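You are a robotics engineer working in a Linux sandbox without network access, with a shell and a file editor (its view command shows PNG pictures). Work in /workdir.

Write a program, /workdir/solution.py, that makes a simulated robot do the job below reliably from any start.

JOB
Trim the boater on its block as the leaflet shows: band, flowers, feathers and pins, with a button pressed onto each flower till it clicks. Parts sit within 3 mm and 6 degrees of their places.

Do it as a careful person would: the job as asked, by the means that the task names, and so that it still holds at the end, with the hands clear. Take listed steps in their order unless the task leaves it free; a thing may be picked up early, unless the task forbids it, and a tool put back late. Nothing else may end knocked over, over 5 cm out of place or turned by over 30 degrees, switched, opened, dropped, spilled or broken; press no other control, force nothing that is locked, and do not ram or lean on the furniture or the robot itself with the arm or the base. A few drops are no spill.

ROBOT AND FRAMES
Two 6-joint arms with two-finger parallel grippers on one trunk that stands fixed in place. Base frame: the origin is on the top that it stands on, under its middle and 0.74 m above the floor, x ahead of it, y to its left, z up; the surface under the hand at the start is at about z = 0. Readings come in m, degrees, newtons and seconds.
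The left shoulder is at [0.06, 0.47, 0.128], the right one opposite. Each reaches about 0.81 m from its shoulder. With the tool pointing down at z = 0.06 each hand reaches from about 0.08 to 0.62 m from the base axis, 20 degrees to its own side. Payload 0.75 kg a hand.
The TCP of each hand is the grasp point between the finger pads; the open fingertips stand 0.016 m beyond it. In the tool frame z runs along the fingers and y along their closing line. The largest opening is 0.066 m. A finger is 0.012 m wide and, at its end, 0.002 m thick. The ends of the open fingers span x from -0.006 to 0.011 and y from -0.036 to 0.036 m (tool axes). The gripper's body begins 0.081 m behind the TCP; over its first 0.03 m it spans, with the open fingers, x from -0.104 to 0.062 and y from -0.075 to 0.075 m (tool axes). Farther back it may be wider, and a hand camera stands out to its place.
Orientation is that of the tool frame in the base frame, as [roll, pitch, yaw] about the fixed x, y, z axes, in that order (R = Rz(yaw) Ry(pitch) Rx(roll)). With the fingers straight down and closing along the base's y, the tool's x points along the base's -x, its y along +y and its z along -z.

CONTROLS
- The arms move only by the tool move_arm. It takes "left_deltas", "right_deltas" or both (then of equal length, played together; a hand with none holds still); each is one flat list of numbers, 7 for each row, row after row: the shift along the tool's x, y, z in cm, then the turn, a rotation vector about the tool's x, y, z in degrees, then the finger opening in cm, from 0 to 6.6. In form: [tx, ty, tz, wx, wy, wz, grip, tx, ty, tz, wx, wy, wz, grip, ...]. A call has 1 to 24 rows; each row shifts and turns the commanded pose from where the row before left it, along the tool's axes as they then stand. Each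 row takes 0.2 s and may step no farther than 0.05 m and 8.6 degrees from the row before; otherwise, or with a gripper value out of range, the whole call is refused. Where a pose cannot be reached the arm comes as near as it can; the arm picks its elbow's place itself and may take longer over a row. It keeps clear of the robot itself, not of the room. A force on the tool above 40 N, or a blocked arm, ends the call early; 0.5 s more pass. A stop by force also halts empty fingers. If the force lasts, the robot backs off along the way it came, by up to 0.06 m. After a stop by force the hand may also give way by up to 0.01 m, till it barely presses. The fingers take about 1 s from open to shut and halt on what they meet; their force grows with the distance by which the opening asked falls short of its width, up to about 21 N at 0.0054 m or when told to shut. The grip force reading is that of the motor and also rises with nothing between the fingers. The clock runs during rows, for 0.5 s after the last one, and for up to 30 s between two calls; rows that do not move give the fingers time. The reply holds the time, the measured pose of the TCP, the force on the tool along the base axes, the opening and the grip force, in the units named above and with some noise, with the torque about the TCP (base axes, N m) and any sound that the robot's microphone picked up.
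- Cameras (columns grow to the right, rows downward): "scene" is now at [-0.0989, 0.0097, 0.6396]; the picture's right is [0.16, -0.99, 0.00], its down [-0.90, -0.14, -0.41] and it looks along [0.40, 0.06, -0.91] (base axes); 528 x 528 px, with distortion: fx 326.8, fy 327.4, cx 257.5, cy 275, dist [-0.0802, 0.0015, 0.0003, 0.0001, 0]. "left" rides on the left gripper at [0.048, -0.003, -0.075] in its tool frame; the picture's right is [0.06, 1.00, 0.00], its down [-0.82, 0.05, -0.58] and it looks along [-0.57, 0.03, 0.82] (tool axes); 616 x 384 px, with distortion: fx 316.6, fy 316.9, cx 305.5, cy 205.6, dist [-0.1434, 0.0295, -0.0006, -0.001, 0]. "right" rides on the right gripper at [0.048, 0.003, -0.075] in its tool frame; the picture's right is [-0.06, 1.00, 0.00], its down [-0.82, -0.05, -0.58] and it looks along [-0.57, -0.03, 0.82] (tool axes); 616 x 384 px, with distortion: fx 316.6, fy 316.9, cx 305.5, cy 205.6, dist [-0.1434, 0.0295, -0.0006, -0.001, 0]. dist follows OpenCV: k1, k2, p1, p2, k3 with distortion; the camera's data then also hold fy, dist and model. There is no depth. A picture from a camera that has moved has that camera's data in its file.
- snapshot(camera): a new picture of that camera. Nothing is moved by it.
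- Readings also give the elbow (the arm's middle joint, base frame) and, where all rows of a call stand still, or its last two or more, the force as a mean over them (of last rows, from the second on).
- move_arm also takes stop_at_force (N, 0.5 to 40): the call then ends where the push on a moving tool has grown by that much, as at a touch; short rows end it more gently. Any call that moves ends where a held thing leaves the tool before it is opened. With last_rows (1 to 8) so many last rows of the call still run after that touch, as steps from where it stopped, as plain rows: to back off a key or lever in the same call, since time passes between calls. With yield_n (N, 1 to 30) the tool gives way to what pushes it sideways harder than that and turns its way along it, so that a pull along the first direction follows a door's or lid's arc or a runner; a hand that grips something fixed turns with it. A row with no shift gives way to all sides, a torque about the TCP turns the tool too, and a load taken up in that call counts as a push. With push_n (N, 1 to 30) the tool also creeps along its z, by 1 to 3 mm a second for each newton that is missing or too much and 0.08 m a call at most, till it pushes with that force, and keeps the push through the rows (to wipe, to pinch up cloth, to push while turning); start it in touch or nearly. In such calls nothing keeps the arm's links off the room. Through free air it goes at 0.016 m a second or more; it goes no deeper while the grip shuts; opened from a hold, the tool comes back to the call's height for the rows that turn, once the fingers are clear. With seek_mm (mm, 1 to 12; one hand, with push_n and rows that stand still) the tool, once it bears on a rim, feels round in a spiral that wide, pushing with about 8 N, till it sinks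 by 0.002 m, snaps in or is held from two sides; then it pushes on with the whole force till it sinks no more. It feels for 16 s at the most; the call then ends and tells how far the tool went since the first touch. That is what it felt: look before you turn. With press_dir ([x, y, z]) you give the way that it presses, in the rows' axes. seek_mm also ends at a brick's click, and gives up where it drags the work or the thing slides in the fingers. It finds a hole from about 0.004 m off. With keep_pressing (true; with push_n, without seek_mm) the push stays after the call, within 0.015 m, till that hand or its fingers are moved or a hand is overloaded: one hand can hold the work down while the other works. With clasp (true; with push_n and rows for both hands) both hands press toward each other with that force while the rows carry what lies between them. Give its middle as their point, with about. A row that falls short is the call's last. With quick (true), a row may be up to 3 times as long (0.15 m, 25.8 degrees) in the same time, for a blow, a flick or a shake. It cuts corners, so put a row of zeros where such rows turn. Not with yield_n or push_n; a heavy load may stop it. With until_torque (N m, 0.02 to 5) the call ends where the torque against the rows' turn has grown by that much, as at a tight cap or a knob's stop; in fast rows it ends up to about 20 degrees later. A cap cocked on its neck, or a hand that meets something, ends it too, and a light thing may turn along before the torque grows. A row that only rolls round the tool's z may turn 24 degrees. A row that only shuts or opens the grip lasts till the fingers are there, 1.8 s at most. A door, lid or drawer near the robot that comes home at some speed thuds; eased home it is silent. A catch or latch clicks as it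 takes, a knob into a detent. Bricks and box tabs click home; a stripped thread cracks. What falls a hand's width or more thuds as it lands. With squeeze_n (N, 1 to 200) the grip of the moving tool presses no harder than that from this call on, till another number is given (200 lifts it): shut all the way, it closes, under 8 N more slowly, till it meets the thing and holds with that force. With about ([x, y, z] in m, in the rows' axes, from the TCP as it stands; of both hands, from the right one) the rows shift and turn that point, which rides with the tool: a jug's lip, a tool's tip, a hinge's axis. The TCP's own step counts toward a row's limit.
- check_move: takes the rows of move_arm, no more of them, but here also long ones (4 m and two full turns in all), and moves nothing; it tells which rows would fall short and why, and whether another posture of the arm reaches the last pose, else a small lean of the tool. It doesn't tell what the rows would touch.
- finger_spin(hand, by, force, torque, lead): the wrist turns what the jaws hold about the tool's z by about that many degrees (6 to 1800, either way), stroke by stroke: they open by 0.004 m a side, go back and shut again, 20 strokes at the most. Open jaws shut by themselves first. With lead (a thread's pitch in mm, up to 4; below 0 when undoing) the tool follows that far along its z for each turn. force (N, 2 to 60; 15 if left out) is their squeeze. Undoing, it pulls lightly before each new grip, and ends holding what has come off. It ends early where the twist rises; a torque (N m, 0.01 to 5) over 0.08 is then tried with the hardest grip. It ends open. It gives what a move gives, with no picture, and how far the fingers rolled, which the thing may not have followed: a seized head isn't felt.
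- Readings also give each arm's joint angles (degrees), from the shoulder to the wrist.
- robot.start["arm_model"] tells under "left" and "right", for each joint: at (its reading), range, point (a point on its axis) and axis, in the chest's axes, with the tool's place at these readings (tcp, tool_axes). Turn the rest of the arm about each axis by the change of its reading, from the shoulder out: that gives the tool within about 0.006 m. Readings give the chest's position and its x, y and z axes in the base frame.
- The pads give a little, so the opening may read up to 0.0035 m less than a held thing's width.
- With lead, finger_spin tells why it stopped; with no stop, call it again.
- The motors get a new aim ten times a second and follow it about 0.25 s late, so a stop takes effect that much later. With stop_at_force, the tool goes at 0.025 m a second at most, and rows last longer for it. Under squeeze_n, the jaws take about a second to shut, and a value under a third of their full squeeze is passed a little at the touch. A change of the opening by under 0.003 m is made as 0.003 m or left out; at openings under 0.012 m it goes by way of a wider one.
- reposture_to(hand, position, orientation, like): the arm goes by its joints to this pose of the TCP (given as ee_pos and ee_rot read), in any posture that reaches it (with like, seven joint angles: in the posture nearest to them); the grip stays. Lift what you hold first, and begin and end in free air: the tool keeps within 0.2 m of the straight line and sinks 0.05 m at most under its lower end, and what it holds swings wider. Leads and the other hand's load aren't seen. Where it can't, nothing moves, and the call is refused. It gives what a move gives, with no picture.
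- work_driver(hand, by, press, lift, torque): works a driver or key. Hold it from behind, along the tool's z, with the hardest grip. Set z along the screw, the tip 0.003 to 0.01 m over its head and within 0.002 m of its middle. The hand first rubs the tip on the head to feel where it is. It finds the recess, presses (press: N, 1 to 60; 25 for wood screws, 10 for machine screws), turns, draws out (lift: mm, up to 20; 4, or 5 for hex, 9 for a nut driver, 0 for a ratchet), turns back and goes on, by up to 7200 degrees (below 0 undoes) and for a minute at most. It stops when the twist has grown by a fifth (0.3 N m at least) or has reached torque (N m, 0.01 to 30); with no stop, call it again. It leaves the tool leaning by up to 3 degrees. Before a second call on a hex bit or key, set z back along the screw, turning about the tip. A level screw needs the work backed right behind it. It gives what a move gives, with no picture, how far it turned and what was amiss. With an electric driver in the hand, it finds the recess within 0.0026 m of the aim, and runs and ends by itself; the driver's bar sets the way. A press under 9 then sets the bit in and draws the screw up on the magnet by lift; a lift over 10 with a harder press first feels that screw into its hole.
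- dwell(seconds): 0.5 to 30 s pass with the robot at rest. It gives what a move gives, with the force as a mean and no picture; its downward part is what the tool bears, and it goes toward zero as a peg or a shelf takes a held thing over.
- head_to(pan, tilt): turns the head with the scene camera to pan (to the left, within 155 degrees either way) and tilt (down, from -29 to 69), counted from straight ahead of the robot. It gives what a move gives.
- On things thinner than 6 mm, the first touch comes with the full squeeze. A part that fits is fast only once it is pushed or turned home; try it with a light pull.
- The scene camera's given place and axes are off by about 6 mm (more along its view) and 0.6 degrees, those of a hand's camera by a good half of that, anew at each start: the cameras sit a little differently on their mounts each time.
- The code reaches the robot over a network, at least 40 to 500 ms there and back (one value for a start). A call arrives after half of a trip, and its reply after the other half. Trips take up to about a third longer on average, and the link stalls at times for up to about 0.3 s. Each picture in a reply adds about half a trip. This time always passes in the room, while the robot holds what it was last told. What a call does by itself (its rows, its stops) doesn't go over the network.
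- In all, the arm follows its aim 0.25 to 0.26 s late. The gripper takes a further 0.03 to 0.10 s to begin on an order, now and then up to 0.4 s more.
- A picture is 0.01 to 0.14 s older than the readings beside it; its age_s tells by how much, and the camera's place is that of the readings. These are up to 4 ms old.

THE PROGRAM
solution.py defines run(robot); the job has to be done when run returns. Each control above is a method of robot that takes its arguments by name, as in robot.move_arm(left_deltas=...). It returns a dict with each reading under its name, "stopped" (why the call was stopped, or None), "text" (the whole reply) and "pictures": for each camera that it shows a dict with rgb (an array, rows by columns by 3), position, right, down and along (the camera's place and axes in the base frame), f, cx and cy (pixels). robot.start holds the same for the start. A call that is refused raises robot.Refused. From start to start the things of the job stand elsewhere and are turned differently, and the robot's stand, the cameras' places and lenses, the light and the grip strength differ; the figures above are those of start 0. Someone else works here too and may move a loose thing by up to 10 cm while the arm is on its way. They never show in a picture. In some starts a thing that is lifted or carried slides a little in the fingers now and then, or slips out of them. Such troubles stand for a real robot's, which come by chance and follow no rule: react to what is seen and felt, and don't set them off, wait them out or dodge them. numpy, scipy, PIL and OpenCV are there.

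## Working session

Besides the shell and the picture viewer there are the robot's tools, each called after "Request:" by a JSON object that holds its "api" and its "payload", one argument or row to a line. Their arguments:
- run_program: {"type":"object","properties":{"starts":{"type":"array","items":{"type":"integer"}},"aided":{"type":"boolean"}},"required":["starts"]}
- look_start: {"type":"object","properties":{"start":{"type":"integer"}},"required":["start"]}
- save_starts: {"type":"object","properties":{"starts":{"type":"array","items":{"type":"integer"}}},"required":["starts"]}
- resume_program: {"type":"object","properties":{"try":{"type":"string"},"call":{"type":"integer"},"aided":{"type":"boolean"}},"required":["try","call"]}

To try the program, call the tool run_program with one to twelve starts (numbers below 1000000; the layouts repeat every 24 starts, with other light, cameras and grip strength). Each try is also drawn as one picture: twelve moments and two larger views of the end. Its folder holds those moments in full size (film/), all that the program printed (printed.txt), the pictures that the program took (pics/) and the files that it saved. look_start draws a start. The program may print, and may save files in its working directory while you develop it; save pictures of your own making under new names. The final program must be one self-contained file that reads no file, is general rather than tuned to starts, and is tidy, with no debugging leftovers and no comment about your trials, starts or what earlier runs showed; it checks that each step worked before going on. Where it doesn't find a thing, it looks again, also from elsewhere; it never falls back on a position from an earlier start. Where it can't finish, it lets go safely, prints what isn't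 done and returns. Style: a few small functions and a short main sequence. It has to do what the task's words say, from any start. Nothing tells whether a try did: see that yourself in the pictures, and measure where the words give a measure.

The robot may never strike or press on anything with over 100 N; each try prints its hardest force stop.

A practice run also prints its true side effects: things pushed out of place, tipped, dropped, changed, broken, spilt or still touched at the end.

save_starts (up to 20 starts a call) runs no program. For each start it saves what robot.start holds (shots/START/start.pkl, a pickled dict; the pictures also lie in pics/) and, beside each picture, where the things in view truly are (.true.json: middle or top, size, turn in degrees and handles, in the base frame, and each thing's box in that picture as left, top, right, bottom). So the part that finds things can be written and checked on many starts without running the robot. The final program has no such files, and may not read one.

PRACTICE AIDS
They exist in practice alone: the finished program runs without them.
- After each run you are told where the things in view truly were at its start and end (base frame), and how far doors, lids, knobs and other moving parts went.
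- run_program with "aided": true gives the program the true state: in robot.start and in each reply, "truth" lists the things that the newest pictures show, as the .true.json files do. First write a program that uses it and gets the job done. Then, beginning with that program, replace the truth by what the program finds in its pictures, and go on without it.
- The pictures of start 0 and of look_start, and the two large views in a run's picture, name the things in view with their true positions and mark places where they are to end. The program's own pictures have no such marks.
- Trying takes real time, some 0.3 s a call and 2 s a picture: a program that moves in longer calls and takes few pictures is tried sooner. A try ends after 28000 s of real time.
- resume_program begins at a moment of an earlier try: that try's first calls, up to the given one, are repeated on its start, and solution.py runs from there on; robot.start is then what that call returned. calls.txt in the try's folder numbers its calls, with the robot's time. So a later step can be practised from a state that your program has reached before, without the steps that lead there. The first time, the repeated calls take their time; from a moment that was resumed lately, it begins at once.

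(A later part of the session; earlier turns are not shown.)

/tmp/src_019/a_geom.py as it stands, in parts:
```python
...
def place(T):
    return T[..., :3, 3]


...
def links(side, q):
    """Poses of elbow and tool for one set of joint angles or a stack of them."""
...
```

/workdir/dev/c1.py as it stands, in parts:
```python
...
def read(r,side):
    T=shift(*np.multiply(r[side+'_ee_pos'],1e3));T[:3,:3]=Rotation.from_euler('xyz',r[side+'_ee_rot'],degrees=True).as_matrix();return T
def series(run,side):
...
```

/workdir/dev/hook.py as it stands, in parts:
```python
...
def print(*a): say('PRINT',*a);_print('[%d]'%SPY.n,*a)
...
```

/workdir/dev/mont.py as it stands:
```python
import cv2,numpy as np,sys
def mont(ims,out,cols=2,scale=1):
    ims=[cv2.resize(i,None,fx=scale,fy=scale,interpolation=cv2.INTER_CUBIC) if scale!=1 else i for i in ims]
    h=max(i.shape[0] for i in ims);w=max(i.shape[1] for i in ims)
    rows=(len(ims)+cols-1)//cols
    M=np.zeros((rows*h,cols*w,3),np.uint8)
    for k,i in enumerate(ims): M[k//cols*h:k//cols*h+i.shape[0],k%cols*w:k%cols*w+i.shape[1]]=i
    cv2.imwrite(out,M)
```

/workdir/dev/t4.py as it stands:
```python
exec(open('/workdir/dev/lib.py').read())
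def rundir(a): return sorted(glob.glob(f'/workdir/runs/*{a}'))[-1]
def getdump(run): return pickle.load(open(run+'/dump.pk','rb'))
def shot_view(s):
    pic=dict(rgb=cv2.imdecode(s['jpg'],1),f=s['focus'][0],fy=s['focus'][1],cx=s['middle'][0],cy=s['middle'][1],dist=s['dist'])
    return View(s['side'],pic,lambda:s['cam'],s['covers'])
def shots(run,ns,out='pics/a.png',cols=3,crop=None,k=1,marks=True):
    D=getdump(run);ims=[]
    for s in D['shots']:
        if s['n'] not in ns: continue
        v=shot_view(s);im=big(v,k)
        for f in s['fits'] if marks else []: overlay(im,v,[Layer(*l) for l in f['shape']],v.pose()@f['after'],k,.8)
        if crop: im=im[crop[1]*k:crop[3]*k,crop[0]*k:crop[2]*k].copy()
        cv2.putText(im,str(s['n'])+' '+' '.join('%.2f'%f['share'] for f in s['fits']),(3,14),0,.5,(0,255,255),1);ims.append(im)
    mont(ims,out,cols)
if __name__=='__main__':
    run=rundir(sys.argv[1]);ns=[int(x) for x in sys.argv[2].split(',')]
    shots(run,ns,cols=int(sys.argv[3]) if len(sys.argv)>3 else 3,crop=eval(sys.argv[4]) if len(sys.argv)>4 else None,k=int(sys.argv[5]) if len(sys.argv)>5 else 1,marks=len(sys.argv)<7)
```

```bash
cd /workdir && cat src/h_work.py; cat dev/hook.py; cat dev/m1.py; cat dev/mk.sh
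```

```text
# ---------------------------------------------------------------- looking

IN_HAND = np.array([1.5, 0.5, 1.5, 2, 4, 2])      # spread of a part's pose about the pads
SLIDE = np.array([1.5, 0.2, 1.5, 0.7, 3, 0.7])    # what it may slide on the way
NUDGE = (0.7, 0.7, 0.1, 0.1, 0.1, 1)              # what a touch may move the hat and its band
LET_GO = (1, 1, 1, 2.5, 2.5, 3)


def survey(cell, view):
    """Search a view for whatever is not located. The head's view renews all that lies on the table."""
    search, hat, holder = Survey(cell, view), cell['hat'], cell['holder']
    loose = [t for t in cell.things.values() if isinstance(t, Part) and t.kind.search and not t.carrier]
    if view.camera is None:
        for thing in loose + [holder]:
            thing.forget()
        if not hat.located() or cell.see(view, hat) < 0.5:
            hat.forget()
    for thing, find in ((hat, search.hat), (holder, search.holder)):
        if not thing.located():
            find(thing)
    if hat.located():
        for easel in [t for t in cell.things.values() if t.shape is EASEL and cell.room is None]:
            search.easel(easel)
        for part in loose:
            if not part.located():
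                part.kind.search(search, part)
        if view.camera is None:
            cell.room = search.room()


def all_views(cell):
    """Views of the table: from the head, then from the hands, round the hat and farther out."""
    for pan in (0, 35, -35, 0):
        yield cell.snapshot(pan)
    for radius, tilt in ((130, 30), (280, 0)) if cell['hat'].located() else ():
        for angle in (180, 240, 290, 340, 120, 70, 20):
            point = place(cell['hat'].pose() @ turn('z', angle) @ shift(radius))
            try:
                yield view_from(cell.arms, point, 260, angle + 180, tilt)
            except Trouble:
                continue


def find(thing):
    for view in all_views(thing.cell):
        survey(thing.cell, view)
        if thing.located():
            return
    raise Trouble(f'the {thing.name} is not to be seen')


def calibrate(arm):
    """Learn an arm's errors from its camera's views of its own fingertips and of the hat."""
    cell, hat, side = arm.cell, arm.cell['hat'], SIDE[arm.side]
    for yaw, tilt, distance in ((-50, 15, 300), (10, 10, 270), (-100, 30, 250)):
        view = view_from([arm], place(hat.pose()) + (0, 0, 35), distance, yaw * side, tilt)
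        covers, view.covers = view.covers, []
        fit(cell.belief, view, finger_shape(arm.width), arm.pose, 0.6)
        view.covers = covers
        cell.see(view, hat, 0.6)


def glance(arm, part, least=0.45):
    """Refine the belief with a picture of a part, the hat and what is on it; say if the part showed."""
    cell, view = arm.cell, arm.snapshot()
    hat = cell['hat']
    near = [t for t in cell.things.values() if t.carrier is hat and t is not part and (
        t is cell['band'] or norm(place(t.pose() - part.pose())[:2]) < 30)]
    cell.bearings = max([cell.see(view, thing, 0.55) for thing in [hat] + near])
    return cell.see(view, part, least) >= least


def first_look(arm, part):
    """Make sure of a part, and of what stands close by it, before reaching for it."""
    cell, view = arm.cell, arm.snapshot()
    cell.see(view, cell['hat'], 0.55)
    if part.carrier:
        cell.see(view, part.carrier, 0.55)
        share = cell.see(view, part)
    else:
        guesses = [part.pose() @ turn('z', yaw) for yaw in ((0, 20, 40) if part.kind.period == 60 else (0,))]
        share = cell.match(view, part, guesses, standing(5, 10 if part.kind.period == 60 else 4))
    if share < 0.5:
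        raise Gone(part)
    for other in cell.things.values():
        if isinstance(other, Part) and other is not part and other.located() and not other.carrier:
            if norm(place(other.pose() - part.pose())) < 90:
                cell.see(view, other, 0.6)


class Gone(Trouble):
    """A part is not where it was believed to be."""

    def __init__(self, part):
        super().__init__(f'the {part.name} is not where it was')
        part.cell.doubts.append(place(part.pose()))
        (part.carrier if part.carrier is part.cell['holder'] else part).forget()


# ---------------------------------------------------------------- handling

def holds(arm, grip):
    return 0.45 * grip.width < arm.width + 1 < grip.width + 5


def back_off(arm, way=STANDOFF):
    arm.line(arm.pose() @ shift(0, 0, -10), 4, rest=0, push=0)
    arm.line(arm.pose() @ shift(0, 0, 10 - way), 15)


def close_on(arm, part, grip, tool, pose=None):
    """From the standoff, bring the fingers round a part, or round another pose of it, and shut them."""
    def target(back=0):
        return (pose or part.pose)() @ tool @ shift(0, 0, -back)

    arm.line(target(24), 12)
    if not glance(arm, part, 0.35) and not pose:
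        back_off(arm)
        raise Gone(part)
    arm.descend(target(), within=0.8, along=target()[:3, 2])
    arm.grip(0, squeeze_n=grip.squeeze)
    if not holds(arm, grip):
        arm.grip(grip.opening)
        back_off(arm)
        raise Trouble(f'the fingers missed the {part.name}')
    held = inv(arm.pose()) @ target() @ inv(grip.tool)
    held[1, 3] -= (held @ grip.tool @ PADS)[1, 3]
    part.grip = grip
    part.put(held, part.spread(IN_HAND), arm, PADS)


def pick(part):
    rest, seen = onward(part, ways_to_set(part)), None
    for _ in range(3):
        _, arm, grip, tool = choose_grip(part, rest)
        standoff = part.pose() @ tool @ shift(0, 0, -STANDOFF)
        if arm is seen and norm(to_step(inv(arm.pose()) @ standoff)) < 25:
            break
        arm.other().park()
        arm.opening = grip.opening
        arm.travel(standoff)
        first_look(arm, part)
        seen = arm
    arm.opening, seated = grip.opening, part.carrier
    close_on(arm, part, grip, tool)
    if seated:
        arm.line(shift(0, 0, part.kind.entry + 5) @ arm.pose(), 4, push=0)
        arm.line(shift(0, 0, 30) @ arm.pose())
    else:
        back_off(arm)
    glance(arm, part)


def lower(arm, part, goal, entry):
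    """Set a held part on goal(), where it slips into something for the last `entry` millimetres."""
    def tool(height):
        return shift(0, 0, height) @ goal() @ inv(part.local())

    def look(share):
        part.belief.loosen(part.name, share * part.spread(SLIDE))
        glance(arm, part)

    def reaches(height, within, stride):
        tip = apply(part.local(), [(0, 0, part.kind.tip)])[0]
        return arm.descend(tool(height), tip, within, 2 if height else 1.2, stride) < 4

    stages = [(entry + 11, 2, 20), (entry + 4, 0.5, 20)] * (entry > 0) + [(22, 1, 6), (6, 0.5, 6)] * (entry > 30)
    arm.other().park()
    arm.travel(tool(entry + 35))
    for _ in range(4):
        look(1)
        for stage in stages:
            if not reaches(*stage):
                break
            if stage[0] != entry + 4:
                nudged(part.cell, stage[0] < entry)
                look(0.5)
        else:
            reaches(0, 0.8, 6)
            nudged(part.cell)
            look(1)
            if part.pose()[2, 3] - goal()[2, 3] < 4:
                return
        arm.line(shift(0, 0, max(tool(entry + 25)[2, 3] - arm.pose()[2, 3], 5)) @ arm.pose(), 5, push=0)
        nudged(part.cell)
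    raise Trouble(f'the {part.name} does not go home')


def nudged(cell, share=1):
    for name in ('hat', 'band'):
        cell.belief.loosen(name, np.multiply(NUDGE, share))


def let_go(arm, part, T, seat):
    """Open the hand on a part that should now have the pose T on its seat, and check it."""
    arm.grip(min(part.grip.opening, arm.width + 12))
    part.put(T, part.spread(LET_GO), seat)
    part.settings += seat is part.seat
    nudged(part.cell)
    back_off(arm, 60)
    if not glance(arm, part):
        if part.cell.see(view_from([arm], place(part.pose()), 180), part) < 0.5:
            raise Gone(part)


def straighten(feather):
    """A feather may twist or lean in its tube when it is let go; a pinch at its vane sets it right."""
    _, arm, grip, tool = cheapest(ways_to_hold(feather, feather.goal(), 1, feather.cell.arms, VANE_GRIPS),
                                  f'straighten the {feather.name}')
    arm.other().park()
    arm.opening = grip.opening
    arm.travel(feather.goal() @ tool @ shift(0, 0, -STANDOFF))
    glance(arm, feather)
    close_on(arm, feather, grip, tool, feather.goal)
    let_go(arm, feather, feather.spot, feather.seat)


def hand_over(giver, part):
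    _, taker, grip, meeting = choose_meeting(giver, part)
    giver.travel(meeting @ inv(part.local()))
    part.belief.loosen(part.name, SLIDE)
    glance(giver, part)
    taker.opening = grip.opening
    taker.travel(part.pose() @ grip.tool @ shift(0, 0, -STANDOFF))
    if not glance(taker, part):
        raise Trouble(f'the {taker.side} hand does not see the {part.name}')
    close_on(taker, part, grip, grip.tool)
    giver.grip(giver.width + 20)
    back_off(giver)


def deliver(arm, part):
    """Put a held part in its place, or pass it on toward a better grip."""
    settings = ways_to_set(part)
    way, least = next((way, least) for way, least in zip(settings, onward(part, settings))
                      if way.arm is arm and way.grip is part.grip)
    if way.cost <= min(least + 2, HOPELESS):
        spot = part.spot @ way.tool @ inv(part.grip.tool)
        lower(arm, part, lambda: part.seat.pose() @ spot, part.kind.entry)
        let_go(arm, part, spot, part.seat)
    elif part.kind.tip:
        hand_over(arm, part)
    else:
        spot = choose_relay(arm, part)
        lower(arm, part, lambda: spot, 0)
        let_go(arm, part, spot, None)


def press(button):
    """Bear down on a button with the shut fingertips, harder and harder, till it clicks."""
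    cell, choices = button.cell, []
    tips = shift(3, 0, 16)
    tilts = np.repeat((0, 12, 24), 12)
    tools = np.array([hand_pose((0, 0, BUTTON_TOP), 30 * k, tilt) @ inv(tips) for k, tilt in enumerate(tilts)])
    for arm in cell.arms:
        poses = np.array([shift(0, 0, height) @ button.goal() @ tools for height in (0, 40)])
        costs = strain(arm, poses, 0, cell.bodies(*cell.arms, button)).max(0) + tilts / 8
        choices.append(Choice(costs.min(), arm, None, tools[costs.argmin()]))
    _, arm, _, tool = cheapest(choices, f'press the {button.name}')
    arm.other().park()
    arm.opening = 0
    arm.travel(shift(0, 0, 30) @ button.goal() @ tool)
    arm.grip(0, squeeze_n=200)
    glance(arm, button)
    arm.descend(shift(0, 0, 3) @ button.goal() @ tool, place(tips))
    start, clicks = arm.aim(button.goal() @ tool), cell.clicks
    for force in range(10, 46, 5):
        arm.follow([start], push=force)
        if cell.clicks > clicks:
            break
    arm.line(shift(0, 0, 40) @ arm.pose(), 5, push=0)
    nudged(cell)
    if cell.clicks == clicks:
        raise Trouble(f'the {button.name} did not click')


# ---------------------------------------------------------------- the job

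def recover(cell):
    """After a trouble: note what the hands have lost and get them clear."""
    for arm in cell.arms:
        part = arm.load()
        if part:
            arm.grip(0)
        if part and not holds(arm, part.grip):
            part.forget()
        if arm.pose()[2, 3] < 130:
            arm.line(shift(0, 0, 40) @ arm.pose(), 5, push=0)


def attach(part):
    """Bring a part to its place from wherever it is; say whether that worked."""
    clicks = part.cell.clicks
    for _ in range(24):
        try:
            if part.holder():
                deliver(part.holder(), part)
            elif not part.located():
                find(part)
            elif part.kind is KINDS['feather'] and part.carrier is part.seat and (part.grip.sets or not part.sits()):
                straighten(part)
            elif not part.sits():
                pick(part)
            else:
                if part.kind is KINDS['button'] and part.cell.clicks == clicks:
                    press(part)
                return True
        except Trouble as trouble:
            print(f'{trouble}; trying again')
            part.troubles += 1
            if part.troubles > 5:
                return False
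            recover(part.cell)
    return False


def run(robot):
    cell = Cell(robot)
    parts = leaflet(cell)
    find(cell['hat'])
    for arm in cell.arms[::-1]:
        calibrate(arm)
    survey(cell, cell.snapshot())
    while parts and attach(parts[0]):
        parts.pop(0)
    for arm in cell.arms:
        arm.park()
    print('Not done: ' + ', '.join(part.name for part in parts) if parts else 'The boater is trimmed.')

# ======== development hooks
import pickle, os, sys, time as _time, traceback
np.set_printoptions(precision=1, suppress=True, linewidth=200)
LOG=[];SHOTS=[];SPY=None;CELL=None
def say(*a): LOG.append('[%d] '%SPY.n+' '.join(str(x) for x in a))
_print=print
def print(*a): say('PRINT',*a);_print('[%d]'%SPY.n,*a)
class Spy:
    def __init__(s, robot): s.r=robot; s.start=robot.start; s.Refused=robot.Refused; s.log=[]; s.n=0; s.hat=None; s.truth=robot.start.get('truth'); s.last=robot.start
    def __getattr__(s, name):
        f=getattr(s.r,name)
        def call(**kw):
            out=f(**kw); s.n+=1
            if out.get('truth'):
                s.truth=out['truth'];s.hat=([t for t in s.truth if 'boater' in t['name']] or [s.hat])[0]
                if s.hat and s.hat not in s.truth: s.truth=s.truth+[s.hat]
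            if 'time' in out: s.last=out
            s.log.append((s.n,name,kw,{k:v for k,v in out.items() if k not in ('pictures','text')}))
            extra=[l for l in out['text'].split('\n') if not l.startswith(('time','left','right','chest','head','taken','truth'))]
            if out.get('stopped') or (extra and name!='check_move' and name!='snapshot'): say('  !!',name,out.get('stopped'),' | '.join(extra)[:300])
            return out
        return call
def true(t):
    key={'hat':'boater'}.get(t.name,t.name.replace(' flower',' felt') if t.name.endswith('flower') else t.name if 'feather' in t.name else t.name.split()[-1])
    c=[x for x in SPY.truth or [] if (key in x['name'] if key!='pin' else 'hat pin' in x['name'])]
    if t.located(): c.sort(key=lambda x:norm(np.array(x['centre'])*1e3-place(t.pose())))
    return (np.array(c[0]['centre'])*1e3,c[0]['yaw'],c[0]['tilt']) if c else ()
def where(t):
    if not t.located(): return t.name+' ?'
    T=t.pose();return '%s %s yaw %.1f tilt %.1f'%(t.name,place(T),heading(T),np.degrees(np.arccos(min(T[2,2],1))))+(' TRUE %s %s %s'%true(t) if true(t) else '')
def shot(v):
    SHOTS.append(dict(n=SPY.n,side=v.camera.side if v.camera else 'scene',view=v,fits=[],cam=v.pose(),covers=v.covers));v.shot=SHOTS[-1];return v
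def wrap_(owner,name,after):
    f=getattr(owner,name) if owner else globals().get(name)
    if f is None: return
    def g(*a,**k):
        out=f(*a,**k);after(out,*a,**k);return out
    setattr(owner,name,g) if owner else globals().__setitem__(name,g)
wrap_(Arm,'snapshot',lambda v,*a:shot(v));wrap_(Cell,'head_view',lambda v,*a:shot(v))
def _cell(out,c,r):
    global CELL;CELL=c
wrap_(Cell,'__init__',_cell)
_fit=fit
def fit(belief,view,shape,pose,least=0.5,hidden=None):
    T0=inv(view.pose())@pose(); s=_fit(belief,view,shape,pose,least,hidden)
    if hasattr(view,'shot') and least<2:
        view.shot['fits'].append(dict(shape=[tuple(l) for l in shape],before=T0,after=inv(view.pose())@pose(),share=s,least=least,world=pose())); view.shot['cam']=view.pose()
    return s
def fits():
    return ' '.join('%.2f(%.1f)'%(f['share'],norm(place(f['after']-f['before']))) for f in SHOTS[-1]['fits'])
gi=lambda p,g:[k for k,x in enumerate(p.kind.grips) if x is g][0]
wrap_(None,'survey',lambda o,c,v:say('survey',*[t.name.split()[0][:3]+t.name.split()[-1][0]+('(%d,%d)'%tuple(t.pose()[:2,3]) if t.located() else '?') for t in c.things.values() if not t.carrier]))
wrap_(None,'calibrate',lambda o,a:say('calibrated',a.side,[' '.join('%.2f'%f['share'] for f in s['fits']) for s in SHOTS[-3:]],a.belief[a.side]))
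wrap_(None,'glance',lambda o,a,p,*r:say('   glance',a.side[0],fits(),where(p)))
wrap_(None,'first_look',lambda o,a,p:say('   first',a.side[0],fits(),where(p)))
wrap_(None,'choose_grip',lambda o,p,r:say('GRIP',p.name,o.arm.side,gi(p,o.grip),'%.1f'%o.cost))
wrap_(None,'choose_meeting',lambda o,a,p:say(' meeting',gi(p,o.grip),'%.1f'%o.cost,place(o.tool),heading(o.tool)))
wrap_(None,'choose_relay',lambda o,a,p:say(' relay',place(o)))
wrap_(None,'close_on',lambda o,a,p,*r:say(' closed %.1f'%a.width,to_step(p.grip.tool@p.local())))
wrap_(Arm,'descend',lambda o,a,T,*r,**k:say('   descend left %.1f'%o,to_step(inv(T)@a.pose()),SPY.last[a.side+'_wrist_force']))
wrap_(None,'let_go',lambda o,a,p,*r:say(' let go',to_step(inv(p.goal())@p.pose()) if p.carrier else '','hat',*true(CELL['hat']),'band',*true(CELL['band'])))
wrap_(None,'press',lambda o,p:say(' pressed'))
def judge():
    hat=true(CELL['hat'])
    if not hat: return
    H=shift(*hat[0][:2])@turn('z',hat[1]+90);out=['hat yaw %d'%(hat[1]+90)]
    MID={'band':(3.5,0,13),'flower':(0,0,5.5),'button':(0,0,7),'pin':(0,0,10.3),'feather':(0,1,41.5)}
    for p in CELL.things.values():
        if isinstance(p,Part) and true(p):
            G=H@(p.spot if p.seat is CELL['hat'] else CELL['band'].spot@p.spot);c,yaw,tilt=true(p)
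            d=c-apply(G,[MID[p.name.split()[-1]]])[0];y=wrap(yaw-heading(G),p.kind.period) if p.kind.period else 0
            out.append('%s%s %.0f,%.0f,%.0f y%.0f t%d%s'%(p.name[0],p.name.split()[-1][:2],*d,y,tilt,' BAD' if norm(d)>3 or np.hypot(y,tilt)>6 else ''))
    print(' | '.join(out))
_run=run
def run(robot):
    global SPY;SPY=spy=Spy(robot);t0=_time.process_time()
    try:
        _run(spy)
        if spy.truth: CELL.snapshot();judge()
    except Exception: print(traceback.format_exc()[-1200:])
    print('calls',spy.n,'pictures',len(SHOTS),'time',spy.last['time'],'cpu %.0f'%(_time.process_time()-t0))
    for s in SHOTS:
        v=s.pop('view'); s.update(focus=v.focus,middle=v.middle,dist=v.dist,jpg=cv2.imencode('.jpg',v.rgb.astype(np.uint8),[1,97,cv2.IMWRITE_JPEG_SAMPLING_FACTOR,cv2.IMWRITE_JPEG_SAMPLING_FACTOR_444])[1])
    pickle.dump(dict(log=spy.log,shots=SHOTS,start={k:v for k,v in robot.start.items() if k!='pictures'}),open('dump.pk','wb'));open('log.txt','w').write('\n'.join(LOG)+'\n')

# band, pins and feathers only, with extra views of the feathers
_leaflet=leaflet
def leaflet(cell): return [p for p in _leaflet(cell) if 'flower' not in p.name]
_attach=attach
def attach(part):
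    ok=_attach(part)
    if ok and 'purple' in part.name:
        for yaw in (20,50,90,130,160):
            try:
                v=view_from(part.cell.arms,place(part.pose())+(-19,0,50),170,yaw,45)
                for n in ('hat','band','green feather','purple feather'): part.cell.see(v,part.cell[n])
                say('extra',fits(),where(part.cell['green feather']),where(part))
            except Trouble: pass
    return ok
#!/bin/bash
# development build; "final" leaves the hooks out
cd /workdir
python3 - "$@" <<'P'
import glob,sys
text='\n\n\n'.join(open(f).read().strip('\n') for f in sorted(glob.glob('src/[a-z]_*.py')))+'\n'
for extra in sys.argv[1:]:
    if extra!='final': text+='\n'+open(extra).read()
if 'final' not in sys.argv: text+=open('dev/hook.py').read()
open('solution.py','w').write(text)
P
```

```bash
cd /workdir && ls runs | tail -8; grep -v '!! move_arm None' runs/020_start62/log.txt | head -30; cat dev/c1.py; python3 dev/c1.py 020_start62 left 20 32
```

```text
016_start37
016_start40
018_start0
019_start0
020_start49
020_start52
020_start57
020_start62
[4] survey hath(333,15) holh(396,355) eas0(668,303) eas1(477,-655) eas2(477,-189) banb(195,281) redf(147,-126) yelf(185,-303) pinf(299,-207) bluf(296,-317) redb(382,-156) yelb(216,-200) pinb(390,-210) blub(374,-254)
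[11] calibrated right ['0.94 0.95', '1.00 1.00', '0.93 0.99'] [ 0.2 -0.   0.5 -1.5  2.  -0.2 -2.3 -1.8 -0.5  0.6 -2.  -3.  -0.1  0.   0.1]
[18] calibrated left ['0.99 0.97', '0.99 1.00', '1.00 1.00'] [-1.9 -0.4  0.5  3.2 -1.5 -1.9 -4.4 -2.9 -1.8  0.9  3.1 -3.4  0.2  0.1  0. ]
[20] survey hath(333,16) holh(397,355) eas0(669,303) eas1(476,-655) eas2(477,-189) banb(196,281) redf(146,-125) yelf(185,-302) pinf(299,-207) bluf(296,-316) redb(382,-156) yelb(216,-200) pinb(390,-210) blub(372,-254)
[20] GRIP band left 2 3.0
[22]    first l 0.46(0.0) 0.88(3.4) band [198.1 281.7  -0. ] yaw -21.5 tilt 0.0 TRUE [206. 282.  13.] -21.0 0
[22] GRIP band left 2 2.5
[24]    glance l 0.24(0.0) 0.83(0.4) band [198.1 281.6  -0. ] yaw -21.6 tilt 0.0 TRUE [206. 282.  13.] -21.0 0
[27]    descend left 52.0 [ -0.5  -4.3 -52.    0.5  -1.5   1. ] [0.1, 0.0, -4.2]
[31] PRINT the fingers missed the band; trying again
[31] GRIP band left 2 3.2
[33]    first l 0.59(2.3) 0.87(0.1) band [197.4 280.6  -0. ] yaw -21.6 tilt 0.0 TRUE [206. 282.  13.] -21.0 0
[33] GRIP band left 2 3.9
[35]    glance l 0.19(0.0) 0.83(0.2) band [197.4 280.6  -0. ] yaw -21.6 tilt 0.1 TRUE [206. 282.  13.] -21.0 0
[38]    descend left 54.7 [ 10.3   8.4 -54.6  -2.1   1.6  -0.3] [0.7, -0.1, -5.9]
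[42] PRINT the fingers missed the band; trying again
[42] GRIP band left 2 4.5
[43] PRINT the left arm did not get there; trying again
[44] GRIP band left 2 3.3
[46]    first l 0.47(0.0) 0.84(0.6) band [197.4 280.5  -0.1] yaw -21.7 tilt 0.0 TRUE [206. 282.  13.] -21.0 0
[46] GRIP band left 2 4.5
[48]    glance l 0.21(0.0) 0.84(0.2) band [197.3 280.4  -0.1] yaw -21.7 tilt 0.0 TRUE [206. 282.  13.] -21.0 0
[51]    descend left 58.4 [  7.1   7.3 -58.3  -1.8   1.7  -0.2] [-0.6, -0.9, -5.8]
[55] PRINT the fingers missed the band; trying again
[55] GRIP band left 2 8.1
[56] PRINT the left arm did not get there; trying again
[57] GRIP band left 2 9.6
[59]    first l 0.49(0.0) 0.88(0.3) band [197.2 280.5  -0.1] yaw -21.7 tilt 0.0 TRUE [206. 282.  13.] -21.0 0
[59] GRIP band left 2 7.8
[61]    glance l 0.28(0.0) 0.85(0.4) band [197.3 280.6  -0.1] yaw -21.6 tilt 0.0 TRUE [206. 282.  13.] -21.0 0
exec(open("/workdir/dev/t4.py").read().split("if __"+"name__")[0])
def read(r,side):
    T=shift(*np.multiply(r[side+'_ee_pos'],1e3));T[:3,:3]=Rotation.from_euler('xyz',r[side+'_ee_rot'],degrees=True).as_matrix();return T
def series(run,side):
    log=getdump(run)['log'];out=[];C=None;qp=None
    for n,name,kw,r in log:
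        if C is None:
            st=pickle.load(open('/workdir/shots/%s/start.pkl'%run.split('start')[-1],'rb')) if os.path.exists('/workdir/shots/%s/start.pkl'%run.split('start')[-1]) else getdump(run)['start']
            C=read(st,side);qp=joints(side,C)
        if side+'_deltas' in kw:
            rows=[]
            for d in np.reshape(kw[side+'_deltas'],(-1,7)):
                C=C@from_step(np.r_[d[:3]*10,d[3:6]]);rows.append(joints(side,C))
            q=joints(side,read(r,side))
            out.append(dict(n=n,qc=rows[-1],rows=np.array(rows),q=q,dq=q-qp,F=np.array(r[side+'_wrist_force']),w=r[side+'_gripper_width']*1e3,t=r['time']));qp=q
            if r['stopped']: C=read(r,side)
    return out
if __name__=='__main__':
    np.set_printoptions(precision=2,suppress=True,linewidth=220,formatter={'float':lambda x:'%6.2f'%x})
    S=series(rundir(sys.argv[1]),sys.argv[2]);pc=None
    for s in S:
        if int(sys.argv[3])<=s['n']<=int(sys.argv[4]): print(s['n'],'%2d'%len(s['rows']),'dqc',s['qc']-pc if pc is not None else 0,'dq',s['dq'],'e',s['qc']-s['q'])
        pc=s['qc']
21 14 dqc [-80.40   8.66  28.29   0.96 -34.70 -58.27] dq [-81.63   8.32  28.05   2.37 -34.65 -59.71] e [ -0.07   0.38   0.14  -0.23   0.44   0.24]
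23  6 dqc [  2.43   5.59   6.67  -1.61 -12.90   2.41] dq [  1.28   4.43   5.64  -0.87 -10.42   1.32] e [  1.08   1.54   1.17  -0.97  -2.04   1.33]
25  4 dqc [  0.89   2.74   1.90  -0.44  -4.90   0.79] dq [  0.01   0.21   0.09  -0.01  -0.30   0.02] e [  1.96   4.06   2.99  -1.39  -6.64   2.09]
26  4 dqc [  0.89   2.21   1.87  -0.43  -1.21   0.76] dq [  0.05   0.03   0.05  -0.00  -0.08   0.05] e [  2.81   6.23   4.81  -1.82  -7.77   2.80]
27  3 dqc [ -1.73  -4.70  -3.64   0.85   5.72  -1.48] dq [ -0.98  -3.52  -2.56   0.45   4.45  -0.50] e [  2.05   5.05   3.73  -1.42  -6.50   1.83]
28  5 dqc [  0.00  -0.00   0.00   0.00   0.00   0.00] dq [ -0.01  -0.00  -0.15   0.01   0.01  -0.02] e [  2.06   5.05   3.88  -1.42  -6.51   1.85]
29  5 dqc [  0.00  -0.00   0.00   0.00   0.00   0.00] dq [  0.03   0.05  -0.09   0.00   0.05   0.03] e [  2.03   5.00   3.98  -1.42  -6.55   1.82]
30  3 dqc [ -1.03  -6.04  -4.92   0.44   7.34  -0.50] dq [ -0.68  -3.86  -5.52   0.05   6.06  -0.02] e [  1.68   2.83   4.58  -1.04  -5.27   1.34]
31  6 dqc [ -1.12  -6.54 -13.66   0.03  16.88  -0.18] dq [ -2.09  -4.43 -14.72   0.17  15.60  -0.58] e [  2.65   0.71   5.63  -1.18  -3.99   1.74]
32  9 dqc [  4.73   7.72  15.50  -1.15 -14.92   1.91] dq [  5.01   4.42  16.13  -1.15 -13.36   1.94] e [  2.38   4.01   5.00  -1.18  -5.54   1.71]
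```

```bash
cd /workdir && for s in 49 52 57; do echo == $s; grep -v '!! move_arm None' runs/020_start$s/log.txt | head -34 | cut -c1-220; done
```

```text
== 49
[4] survey hath(290,-34) holh(366,263) eas0(433,-218) eas1(623,258) eas2(442,-704) banb(140,222) redf(103,-53) yelf(53,-255) pinf(393,-166) bluf(298,-289) redb(238,-280) yelb(44,-168) pinb(300,-214) blub(206,-226)
[10] calibrated right ['0.94 0.93', '0.98 1.00', '0.94 1.00'] [ 0.1 -0.5  0.7  0.2  0.9  2.4  5.2 -3.8 -0.8 -4.1  1.6 -0.9 -0.4 -0.  -0. ]
[18] calibrated left ['1.00 1.00', '0.97 1.00', '0.95 1.00'] [-0.7  0.6 -0.2  2.6  0.9 -2.6  0.  -5.  -1.  -1.8 -2.8  2.8 -0.3  0.6 -0.1]
[20] survey hath(289,-34) holh(367,263) eas0(432,-218) eas1(623,258) eas2(440,-704) banb(139,222) redf(102,-53) yelf(52,-254) pinf(393,-166) bluf(297,-289) redb(238,-280) yelb(44,-168) pinb(298,-214) blub(206,-226)
[20] GRIP band left 2 2.7
[22]    first l 0.00(0.0) 0.66(2.3) band [142.  222.2   0. ] yaw 7.3 tilt 0.2 TRUE [148. 227.  13.] 2.0 0
[22] GRIP band left 2 2.0
[24]    glance l 0.00(0.0) 0.65(0.5) band [142.3 222.2   0. ] yaw 7.2 tilt 0.2 TRUE [148. 227.  13.] 2.0 0
[26]   !! move_arm stopped in row 2 (left hand): the force on the tool passed its limit at 63 N (the readings are from after the stop); the commanded pose is now the measured one stops so far: 1, the hardest at 63 N | st
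[26] PRINT the left arm was stopped: stopped in row 2 (left hand): the force on the tool passed its limit at 63 N (the readings are from after the stop); the commanded pose is now the measured one; trying again
[27] GRIP band left 2 3.6
[29]    first l 0.00(0.0) 0.68(0.4) band [142.4 222.5  -0. ] yaw 7.3 tilt 0.3 TRUE [148. 227.  13.] 2.0 0
[29] GRIP band left 2 3.3
[31]    glance l 0.00(0.0) 0.63(0.5) band [142.3 222.8  -0. ] yaw 7.4 tilt 0.3 TRUE [148. 227.  13.] 2.0 0
[36]    descend left -0.3 [ 0.7  0.2  0.3  0.2 -0.4 -0.2] [-0.4, -1.8, 1.4]
[37]  closed 48.0 [ 0.1  0.6 -0.4  0.2  0.5  0.3]
[40]    glance l 0.00(0.0) 0.44(0.0) band [142.6 224.8  70.8] yaw 6.9 tilt 0.7 TRUE [148. 225.  84.] 4.0 0
[44]    glance l 0.99(0.9) 0.71(5.2) band [284.6 -33.1 122. ] yaw -92.9 tilt 0.9 TRUE [287. -32. 136.] -93.0 1
[48]    descend left 1.0 [ 0.3  0.  -0.5  0.1 -0.3 -0.1] [0.4, -0.6, 3.7]
[49]    glance l 1.00(0.2) 0.72(0.1) band [289.9 -34.1 100. ] yaw -89.9 tilt 0.2 TRUE [293. -33. 114.] -90.0 0
[51]    descend left -0.2 [-0.3  0.3  0.6  0.1 -0.2  0. ] [1.4, -0.9, 2.9]
[59]    descend left 0.5 [-0.8 -0.2 -0.6  0.1  0.1 -0.1] [0.9, -0.1, 2.7]
[60]    glance l 0.96(1.1) 0.92(5.1) band [290.  -36.2  52.9] yaw -89.7 tilt 2.8 TRUE [293. -34.  61.] -90.0 1
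[65]    descend left -1.1 [ 0.6  0.1  5.6 -0.1 -2.7  0.3] [1.1, -2.3, 4.0]
[66]    glance l 0.99(0.4) 0.93(3.8) band [288.9 -34.9  33.4] yaw -90.0 tilt 5.0 TRUE [292. -32.  42.] -90.0 1
[71]    descend left 2.7 [ 0.1 -0.5  5.6 -0.1 -5.1  0.1] [-0.8, 0.5, 1.7]
[72]    glance l 0.98(0.9) 0.86(3.1) band [288.4 -36.9  30.8] yaw -90.1 tilt 4.5 TRUE [291. -34.  38.] -90.0 0
[73]   !! move_arm stopped in row 19 (left hand): the held thing left the tool; the commanded pose is now the measured one stops so far: 1, the hardest at 63 N | stopped in row 19 (left hand): the held thing left the too
[73] PRINT the left arm was stopped: stopped in row 19 (left hand): the held thing left the tool; the commanded pose is now the measured one; trying again
[77] survey hath(288,-33) holh(366,263) eas0(432,-217) eas1(622,258) eas2(441,-703) banb(269,-493) redf(103,-54) yelf(53,-254) pinf(392,-165) bluf(298,-288) redb(238,-280) yelb(298,-214) pinb(44,-168) blub(206,-226)
[77] GRIP band right 6 16.2
[79] PRINT the band is not where it was; trying again
[82] survey hath(288,-33) holh(366,263) eas0(433,-217) eas1(622,259) eas2(442,-703) banb(273,-493) redf(102,-53) yelf(53,-254) pinf(392,-165) bluf(298,-288) redb(238,-280) yelb(44,-168) pinb(298,-214) blub(204,-226)
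[82] GRIP band right 4 11.9
== 52
[5] survey hath(333,112) holh(417,397) eas0(668,312) eas1(475,-558) eas2(489,-118) banb(262,453) redf(234,-71) yelf(439,-218) pinf(143,131) bluf(335,-86) redb(330,-174) yelb(406,-142) pinb(456,-42) blub(272,-172)
[12] calibrated right ['0.97 0.78', '0.97 0.97', '0.89 1.00'] [ 0.9 -1.   0.5 -2.4  1.3  0.9 -3.4 -4.3 -5.6 -3.7  0.  -4.  -0.3 -0.4 -0.2]
[20] calibrated left ['1.00 0.99', '0.98 1.00', '0.99 0.99'] [-0.6 -0.2  0.4 -0.5  0.5  0.7 -0.7 -3.9 -1.3  2.   3.3  0.9  0.3  0.4 -0.1]
[22] survey hath(332,112) holh(416,397) eas0(668,312) eas1(473,-557) eas2(488,-118) banb(262,454) redf(233,-70) yelf(438,-218) pinf(142,133) bluf(334,-86) redb(330,-174) yelb(454,-42) pinb(404,-140) blub(270,-170)
[22] GRIP band left 2 2.4
[24]    first l 0.00(0.0) 0.88(2.0) band [262.2 454.1  -0.1] yaw -97.0 tilt 0.1 TRUE [267. 457.  13.] -96.0 0
[24] GRIP band left 2 1.9
[26]    glance l 0.00(0.0) 0.87(0.3) band [262.4 453.9  -0.1] yaw -96.9 tilt 0.1 TRUE [267. 457.  13.] -96.0 0
[30]    descend left -0.6 [-0.5  0.4  0.6  0.  -0.   0.1] [1.9, 1.3, 2.9]
[31]  closed 48.1 [-0.7 -0.1  1.   0.   0.  -0. ]
[34]    glance l 0.00(0.0) 0.86(0.6) band [261.4 454.9  69.5] yaw -97.4 tilt 1.0 TRUE [266. 458.  83.] -97.0 1
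[38]    glance l 0.97(0.3) 0.70(1.0) band [331.6 111.1 123. ] yaw -91.3 tilt 0.2 TRUE [341. 116. 132.] -90.0 3
[42]    descend left -0.0 [ 0.6  0.4  0.3 -0.1 -0.2 -0. ] [1.4, -1.0, 4.5]
[43]    glance l 0.98(0.2) 0.76(2.8) band [331.1 113.7  97.5] yaw -91.7 tilt 1.7 TRUE [343. 118. 108.] -90.0 3
[45]    descend left -0.9 [-0.5  0.4 -0.3  1.5  0.9 -0.1] [0.5, -0.1, 3.4]
[53]    descend left 1.3 [-0.8  0.2 -2.7  1.2  0.9  0.1] [1.1, -1.7, 2.6]
[54]    glance l 0.96(0.9) 0.93(6.7) band [331.1 108.3  53.5] yaw -91.6 tilt 2.6 TRUE [342. 114.  63.] -90.0 0
[59]    descend left 0.9 [ 0.1  0.2  1.3  2.  -1.2 -0.2] [-2.3, -0.3, 1.1]
[60]    glance l 1.00(0.7) 0.89(2.6) band [332.4 110.9  34.7] yaw -89.1 tilt 3.5 TRUE [343. 117.  43.] -88.0 1
[65]    descend left -0.6 [ 0.3  0.2  4.5  1.2 -2.3 -0.1] [1.3, -3.2, 6.9]
[66]    glance l 0.98(0.4) 0.90(6.0) band [331.4 111.2  30.4] yaw -89.7 tilt 3.7 TRUE [342. 117.  38.] -89.0 0
[67]   !! move_arm stopped in row 16 (left hand): the held thing left the tool; the commanded pose is now the measured one stopped in row 16 (left hand): the held thing left the tool; the commanded pose is now the measur
[67] PRINT the left arm was stopped: stopped in row 16 (left hand): the held thing left the tool; the commanded pose is now the measured one; trying again
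[71] survey hath(332,112) holh(416,397) eas0(668,312) eas1(472,-557) eas2(487,-118) banb? redf(232,-69) yelf(438,-218) pinf(142,134) bluf(333,-86) redb(328,-174) yelb(454,-42) pinb(404,-140) blub(270,-170)
[73] survey hath(337,111) holh(421,394) eas0(671,311) eas1(474,-553) eas2(490,-117) banb(308,-348) redf(238,-71) yelf(442,-218) pinf(150,132) bluf(338,-87) redb(410,-142) yelb(276,-172) pinb(458,-44) blub(334,-174)
[73] GRIP band right 2 14.1
[75] PRINT the band is not where it was; trying again
[79] survey hath(337,111) holh(421,396) eas0(671,311) eas1(474,-553) eas2(490,-117) banb? redf(237,-69) yelf(442,-217) pinf(148,133) bluf(338,-85) redb(274,-168) yelb(408,-140) pinb(458,-42) blub(334,-174)
[81] survey hath(337,111) holh(421,394) eas0(671,311) eas1(474,-552) eas2(490,-117) banb? redf(238,-70) yelf(442,-218) pinf(150,132) bluf(338,-86) redb(276,-170) yelb(334,-174) pinb(408,-140) blub(458,-44)
[83] survey hath(338,111) holh(422,394) eas0(672,310) eas1(474,-553) eas2(490,-117) banb? redf(239,-68) yelf(441,-217) pinf(150,134) bluf(340,-85) redb(334,-172) yelb(458,-42) pinb(408,-140) blub(276,-168)
[85] survey hath(338,111) holh(422,394) eas0(672,310) eas1(474,-553) eas2(490,-117) banb? redf(239,-69) yelf(443,-216) pinf(149,133) bluf(339,-85) redb(334,-172) yelb(458,-42) pinb(410,-140) blub(274,-168)
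[88] survey hath(338,111) holh(422,394) eas0(672,310) eas1(474,-553) eas2(490,-117) banb? redf(239,-69) yelf(443,-216) pinf(149,133) bluf(339,-85) redb(334,-172) yelb(458,-42) pinb(410,-140) blub(274,-168)
[93] survey hath(338,111) holh(422,394) eas0(672,310) eas1(474,-553) eas2(490,-117) banb? redf(239,-69) yelf(443,-216) pinf(149,133) bluf(339,-85) redb(334,-172) yelb(458,-42) pinb(410,-140) blub(274,-168)
[95] survey hath(338,111) holh(422,394) eas0(672,310) eas1(474,-553) eas2(490,-117) banb? redf(239,-69) yelf(443,-216) pinf(149,133) bluf(339,-85) redb(334,-172) yelb(458,-42) pinb(410,-140) blub(274,-168)
== 57
[5] survey hath(340,-24) holh(392,303) eas0(666,273) eas1(483,-175) eas2(508,-690) banb(191,275) redf(221,-350) yelf(392,-281) pinf(304,-234) bluf(250,-146) redb(290,-348) yelb(426,-340) pinb(102,-174) blub(134,-334)
[11] calibrated right ['1.00 0.93', '0.99 0.99', '0.97 0.97'] [ 1.6 -0.2  0.1 -0.6 -1.5  0.7  3.9  0.7 -2.   1.3 -0.3 -0.9 -0.1  0.2  0.2]
[19] calibrated left ['0.98 0.99', '0.98 0.99', '0.99 0.99'] [-0.  -0.2  0.3  2.2  0.6 -2.5 -5.  -0.1 -2.5 -1.5 -3.  -0.8  0.1  0.4  0.1]
[21] survey hath(339,-23) holh(392,303) eas0(665,273) eas1(481,-175) eas2(505,-690) banb(191,275) redf(219,-349) yelf(390,-281) pinf(302,-234) bluf(249,-145) redb(290,-348) yelb(426,-340) pinb(100,-174) blub(132,-332)
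[21] GRIP band left 3 9.3
[23]    first l 1.00(2.0) 0.85(2.3) band [193.  276.6  -0.1] yaw 138.8 tilt 0.0 TRUE [197. 276.  13.] 138.0 0
[23] GRIP band left 3 8.9
[25]    glance l 1.00(0.4) 0.98(0.3) band [193.  276.5  -0.1] yaw 138.9 tilt 0.0 TRUE [197. 276.  13.] 138.0 0
[29]    descend left 0.6 [-0.1 -0.2 -0.7  0.  -0.  -0.2] [0.4, -1.2, 2.6]
[30]  closed 48.0 [ 0.8 -0.2 -0.  -0.1 -0.2 -0.1]
[33]    glance l 1.00(0.5) 0.98(0.3) band [194.9 275.1  68.3] yaw 138.4 tilt 1.0 TRUE [199. 275.  81.] 138.0 1
[33]  relay [125. 132.   0.]
[35]    glance l 1.00(0.8) 0.96(0.1) band [127.1 131.6  34.4] yaw -179.7 tilt 0.5 TRUE [127. 129.  47.] 179.0 1
[42]    descend left -0.7 [ 0.1 -0.2  0.5  0.1 -0.1 -0.1] [1.0, 0.2, 3.5]
[43]    glance l 1.00(0.3) 0.92(0.7) band [124.8 131.8  -0. ] yaw 180.0 tilt 0.5 TRUE [125. 130.  13.] 179.0 0
[47]    glance l 0.95(0.7) 0.83(0.5) band [124.8 132.1  -0.2] yaw -179.8 tilt 0.2 TRUE [125. 130.  13.] 179.0 0
[47]  let go  hat [342. -30.  55.] -90.0 0 band [125. 130.  13.] 179.0 0
[47] GRIP band left 2 2.7
[50]    first l 0.96(0.8) 0.98(0.6) band [124.2 132.1  -0.2] yaw -179.8 tilt 0.1 TRUE [125. 130.  13.] 179.0 0
[50] GRIP band left 2 1.9
[52]    glance l 1.00(0.2) 0.87(0.3) band [124.2 132.1  -0.2] yaw -179.8 tilt 0.1 TRUE [125. 130.  13.] 179.0 0
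[58]    descend left -0.4 [-0.3  0.6  0.4 -0.4 -0.2  0. ] [-0.9, 0.8, 0.3]
[59]  closed 48.0 [-0.3 -0.  -0.1 -0.4  0.2  0. ]
[62]    glance l 0.98(0.1) 0.71(0.7) band [126.1 126.8  70.9] yaw 179.8 tilt 0.9 TRUE [127. 125.  84.] 179.0 1
[66]    glance l 0.98(0.8) 0.72(0.2) band [339.  -23.2 122.7] yaw -89.0 tilt 0.4 TRUE [342. -33. 136.] -90.0 1
[70]    descend left -0.6 [ 0.5  0.1  0.5  0.   0.  -0.1] [1.3, -2.3, 2.6]
[71]    glance l 0.98(0.2) 0.71(0.1) band [339.7 -23.3  98.5] yaw -88.9 tilt 0.1 TRUE [342. -33. 112.] -90.0 0
[75]    descend left 0.7 [ 0.3  0.6 -0.5 -0.2 -0.1  0. ] [-1.6, 2.8, 0.7]
[83]    descend left 1.8 [ 0.2  0.2 -1.7  0.  -0.  -0.1] [0.6, -0.9, 3.4]
[84]    glance l 0.96(0.4) 0.93(4.5) band [340.2 -25.1  53.5] yaw -88.8 tilt 2.8 TRUE [343. -33.  62.] -90.0 0
[90]    descend left -0.5 [ 0.3 -0.4  4.8 -0.3 -2.6 -0.1] [-2.4, 1.2, 0.9]
[91]    glance l 0.95(1.5) 0.92(3.3) band [339.2 -24.6  33.6] yaw -89.1 tilt 4.6 TRUE [342. -32.  42.] -90.0 1
[97]    descend left -0.6 [ 0.4 -0.4  8.  -1.  -4.5 -0.2] [2.8, -3.0, 6.5]
[98]    glance l 1.00(1.3) 0.93(5.6) band [339.8 -26.1  30.2] yaw -89.2 tilt 3.8 TRUE [342. -33.  38.] -90.0 0
```

```bash
cd /workdir && cat dev/t4.py | head -60; cat > dev/c3.py <<'E'
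exec(open("/workdir/dev/c1.py").read().split("if __name__")[0])
np.set_printoptions(precision=1,suppress=True,linewidth=220)
run=rundir(sys.argv[1]);side=sys.argv[2]
for s in series(run,side):
    if int(sys.argv[3])<=s['n']<=int(sys.argv[4]): print(s['n'],s['q'],'cmd',s['qc'],place(links(side,s['q'])[1]),place(links(side,s['qc'])[1]),s['F'])
for n,name,kw,r in getdump(run)['log']:
    if n==int(sys.argv[3])+4: print({k:v for k,v in r.items() if k!='truth'})
E
python3 dev/c3.py 020_start62 left 21 28; grep -n '!!' runs/020_start62/log.txt | head
```

```text
exec(open('/workdir/dev/lib.py').read())
def rundir(a): return sorted(glob.glob(f'/workdir/runs/*{a}'))[-1]
def getdump(run): return pickle.load(open(run+'/dump.pk','rb'))
def shot_view(s):
    pic=dict(rgb=cv2.imdecode(s['jpg'],1),f=s['focus'][0],fy=s['focus'][1],cx=s['middle'][0],cy=s['middle'][1],dist=s['dist'])
    return View(s['side'],pic,lambda:s['cam'],s['covers'])
def shots(run,ns,out='pics/a.png',cols=3,crop=None,k=1,marks=True):
    D=getdump(run);ims=[]
    for s in D['shots']:
        if s['n'] not in ns: continue
        v=shot_view(s);im=big(v,k)
        for f in s['fits'] if marks else []: overlay(im,v,[Layer(*l) for l in f['shape']],v.pose()@f['after'],k,.8)
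        if crop: im=im[crop[1]*k:crop[3]*k,crop[0]*k:crop[2]*k].copy()
        cv2.putText(im,str(s['n'])+' '+' '.join('%.2f'%f['share'] for f in s['fits']),(3,14),0,.5,(0,255,255),1);ims.append(im)
    mont(ims,out,cols)
if __name__=='__main__':
    run=rundir(sys.argv[1]);ns=[int(x) for x in sys.argv[2].split(',')]
    shots(run,ns,cols=int(sys.argv[3]) if len(sys.argv)>3 else 3,crop=eval(sys.argv[4]) if len(sys.argv)>4 else None,k=int(sys.argv[5]) if len(sys.argv)>5 else 1,marks=len(sys.argv)<7)
21 [-69.5 -32.1 145.3  -1.8  68.7 -47.9] cmd [-69.5 -31.7 145.4  -2.   69.1 -47.6] [110.8 317.8  95.9] [109.  319.8  94.3] [0.2 0.9 3.4]
23 [-68.2 -27.6 150.9  -2.7  58.3 -46.6] cmd [-67.1 -26.1 152.1  -3.6  56.2 -45.2] [111.8 319.3  57.1] [111.3 321.5  47.8] [-0.8 -0.3  3.8]
25 [-68.2 -27.4 151.   -2.7  58.  -46.5] cmd [-66.2 -23.4 154.   -4.1  51.3 -44.4] [111.9 319.1  56.1] [113.1 322.   32.2] [-0.2 -0.7  4.3]
26 [-68.1 -27.4 151.   -2.7  57.9 -46.5] cmd [-65.3 -21.2 155.8  -4.5  50.1 -43.7] [112.  319.2  55.8] [109.2 334.1  19.4] [-0.6 -0.1  3.8]
27 [-69.1 -30.9 148.5  -2.2  62.4 -47. ] cmd [-67.  -25.9 152.2  -3.6  55.9 -45.2] [111.8 315.   77.3] [111.5 321.5  46.6] [ 0.1  0.  -4.2]
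28 [-69.1 -30.9 148.3  -2.2  62.4 -47. ] cmd [-67.  -25.9 152.2  -3.6  55.9 -45.2] [112.1 314.2  78. ] [111.5 321.5  46.6] [-0.8  2.1 -3.7]
{'stopped': None, 'time': 73.7, 'left_ee_pos': [0.1119, 0.3191, 0.0561], 'left_ee_rot': [-179.6, -2.7, 159.8], 'left_wrist_force': [-0.2, -0.7, 4.3], 'left_wrist_torque': [0.25, 0.03, -0.01], 'left_gripper_width': 0.0659, 'left_grip_force': 0.0, 'left_joint angles': [68.1, -27.4, 0.0, 151.0, 2.7, 58.0, 46.4], 'left_elbow': [0.0281, 0.5488, 0.4221], 'left hand out of reach, approached as far as the arm can': "row 1 (row 1: the arm would meet the robot's body; short by 0.007 m and 0.0 degrees)", 'right_ee_pos': [0.2065, -0.4858, 0.261], 'right_ee_rot': [177.9, 3.4, 179.6], 'right_wrist_force': [0.3, -0.4, 0.8], 'right_wrist_torque': [-0.02, -0.03, -0.03], 'right_gripper_width': 0.0659, 'right_grip_force': 0.1, 'right_joint angles': [-9.6, -41.7, 0.0, 118.5, 2.6, 100.3, -8.7], 'right_elbow': [-0.0929, -0.4439, 0.3921], "left joints allow a turn about the tool's z of": [120.0, 0.0], 'chest position': [0.0001, -0.0, 0.1279], 'chest axes': [[1.0, 0.0, 0.0], [0.0, 1.0, 0.0], [0.0, 0.0, 1.0]], 'head pan, tilt': [-0.1, 60.0]}
```

```bash
cd /workdir && cat dev/lib.py | head -40; grep -l check_move -r dev runs/*/solution.py 2>/dev/null | head; ls dev; ls runs/020_start62 | head -20
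```

```text
import sys,glob,pickle,json,time,os
sys.path.append('/workdir/dev')
from mont import mont
for f in sorted(glob.glob('/workdir/src/[a-z]_*.py')): exec(compile(open(f).read(),f,'exec'))
np.set_printoptions(precision=1,suppress=True,linewidth=200)
def big(view,s=1): return cv2.resize(view.rgb[:,:,::-1].astype(np.uint8),None,fx=s,fy=s,interpolation=cv2.INTER_CUBIC)
def dots(im,uv,col=(0,0,255),s=1,r=1):
    for u,v in np.reshape(uv,(-1,2)):
        if abs(u)<5000 and abs(v)<5000: cv2.circle(im,(int(((u+.5)*s-.5)*16),int(((v+.5)*s-.5)*16)),int(r*16),col,-1,cv2.LINE_AA,4)
def overlay(im,view,shape,T,s=1,r=1):
    e=outline(view,shape,inv(view.pose())@T)
    if len(e.points)==0: return
    m,st=edge_offsets(view,e,2);ok=(st>.05)&(abs(m)<1.2);uv=view.pixels(e.points)
    dots(im,uv[ok],(0,255,0),s,r);dots(im,uv[~ok],(0,0,255),s,r)
def given(p):
    T=shift(*np.multiply(p['position'],1e3));T[:3,:3]=np.transpose([p['right'],p['down'],p['along']]);return T
def gview(p,cam='scene'):
    T=given(p);return View(cam,p,lambda:T)
def truth_of(layout):
    T={}
    for f in glob.glob(f'/workdir/shots/{layout%24}/pics/*.true.json'):
        for t in json.load(open(f))['things']: T[(t['name'],tuple(t['centre']))]=t
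    return [dict(t,p=np.array(t['centre'])*1e3) for t in T.values()]
def collected():
    return {int(f.split('start')[1].split('/')[0]):pickle.load(open(f,'rb')) for f in sorted(glob.glob('/workdir/runs/016*/views.pk'))}
dev/e5.py
dev/hook.py
runs/008_start12/solution.py
runs/009_start0/solution.py
runs/010_start0/solution.py
runs/011_start0/solution.py
runs/012_start0/solution.py
runs/013_start0/solution.py
runs/014_start0/solution.py
runs/015_start24/solution.py
ba1.py
ba2.pkl
ba2.py
base0.py
c1.py
c2.py
c3.py
data.py
e1.py
e2.py
e3.py
e4.py
e5.py
edge.py
f1.py
fing.py
hook.py
kfit.py
kfit2.py
kin.py
kq.py
lib.py
m1.py
mk.sh
mont.py
p1.py
p2.py
p3.py
plot.py
s1.py
s2.py
s3.py
s4.py
s5.py
s6.py
s7.py
s8.py
sub.py
t1.py
t2.py
t3.py
t4.py
t5.py
v.py
x0.py
x1.py
x2.py
calls.txt
dump.pk
film
film.png
log.txt
pics
printed.txt
solution.py
```

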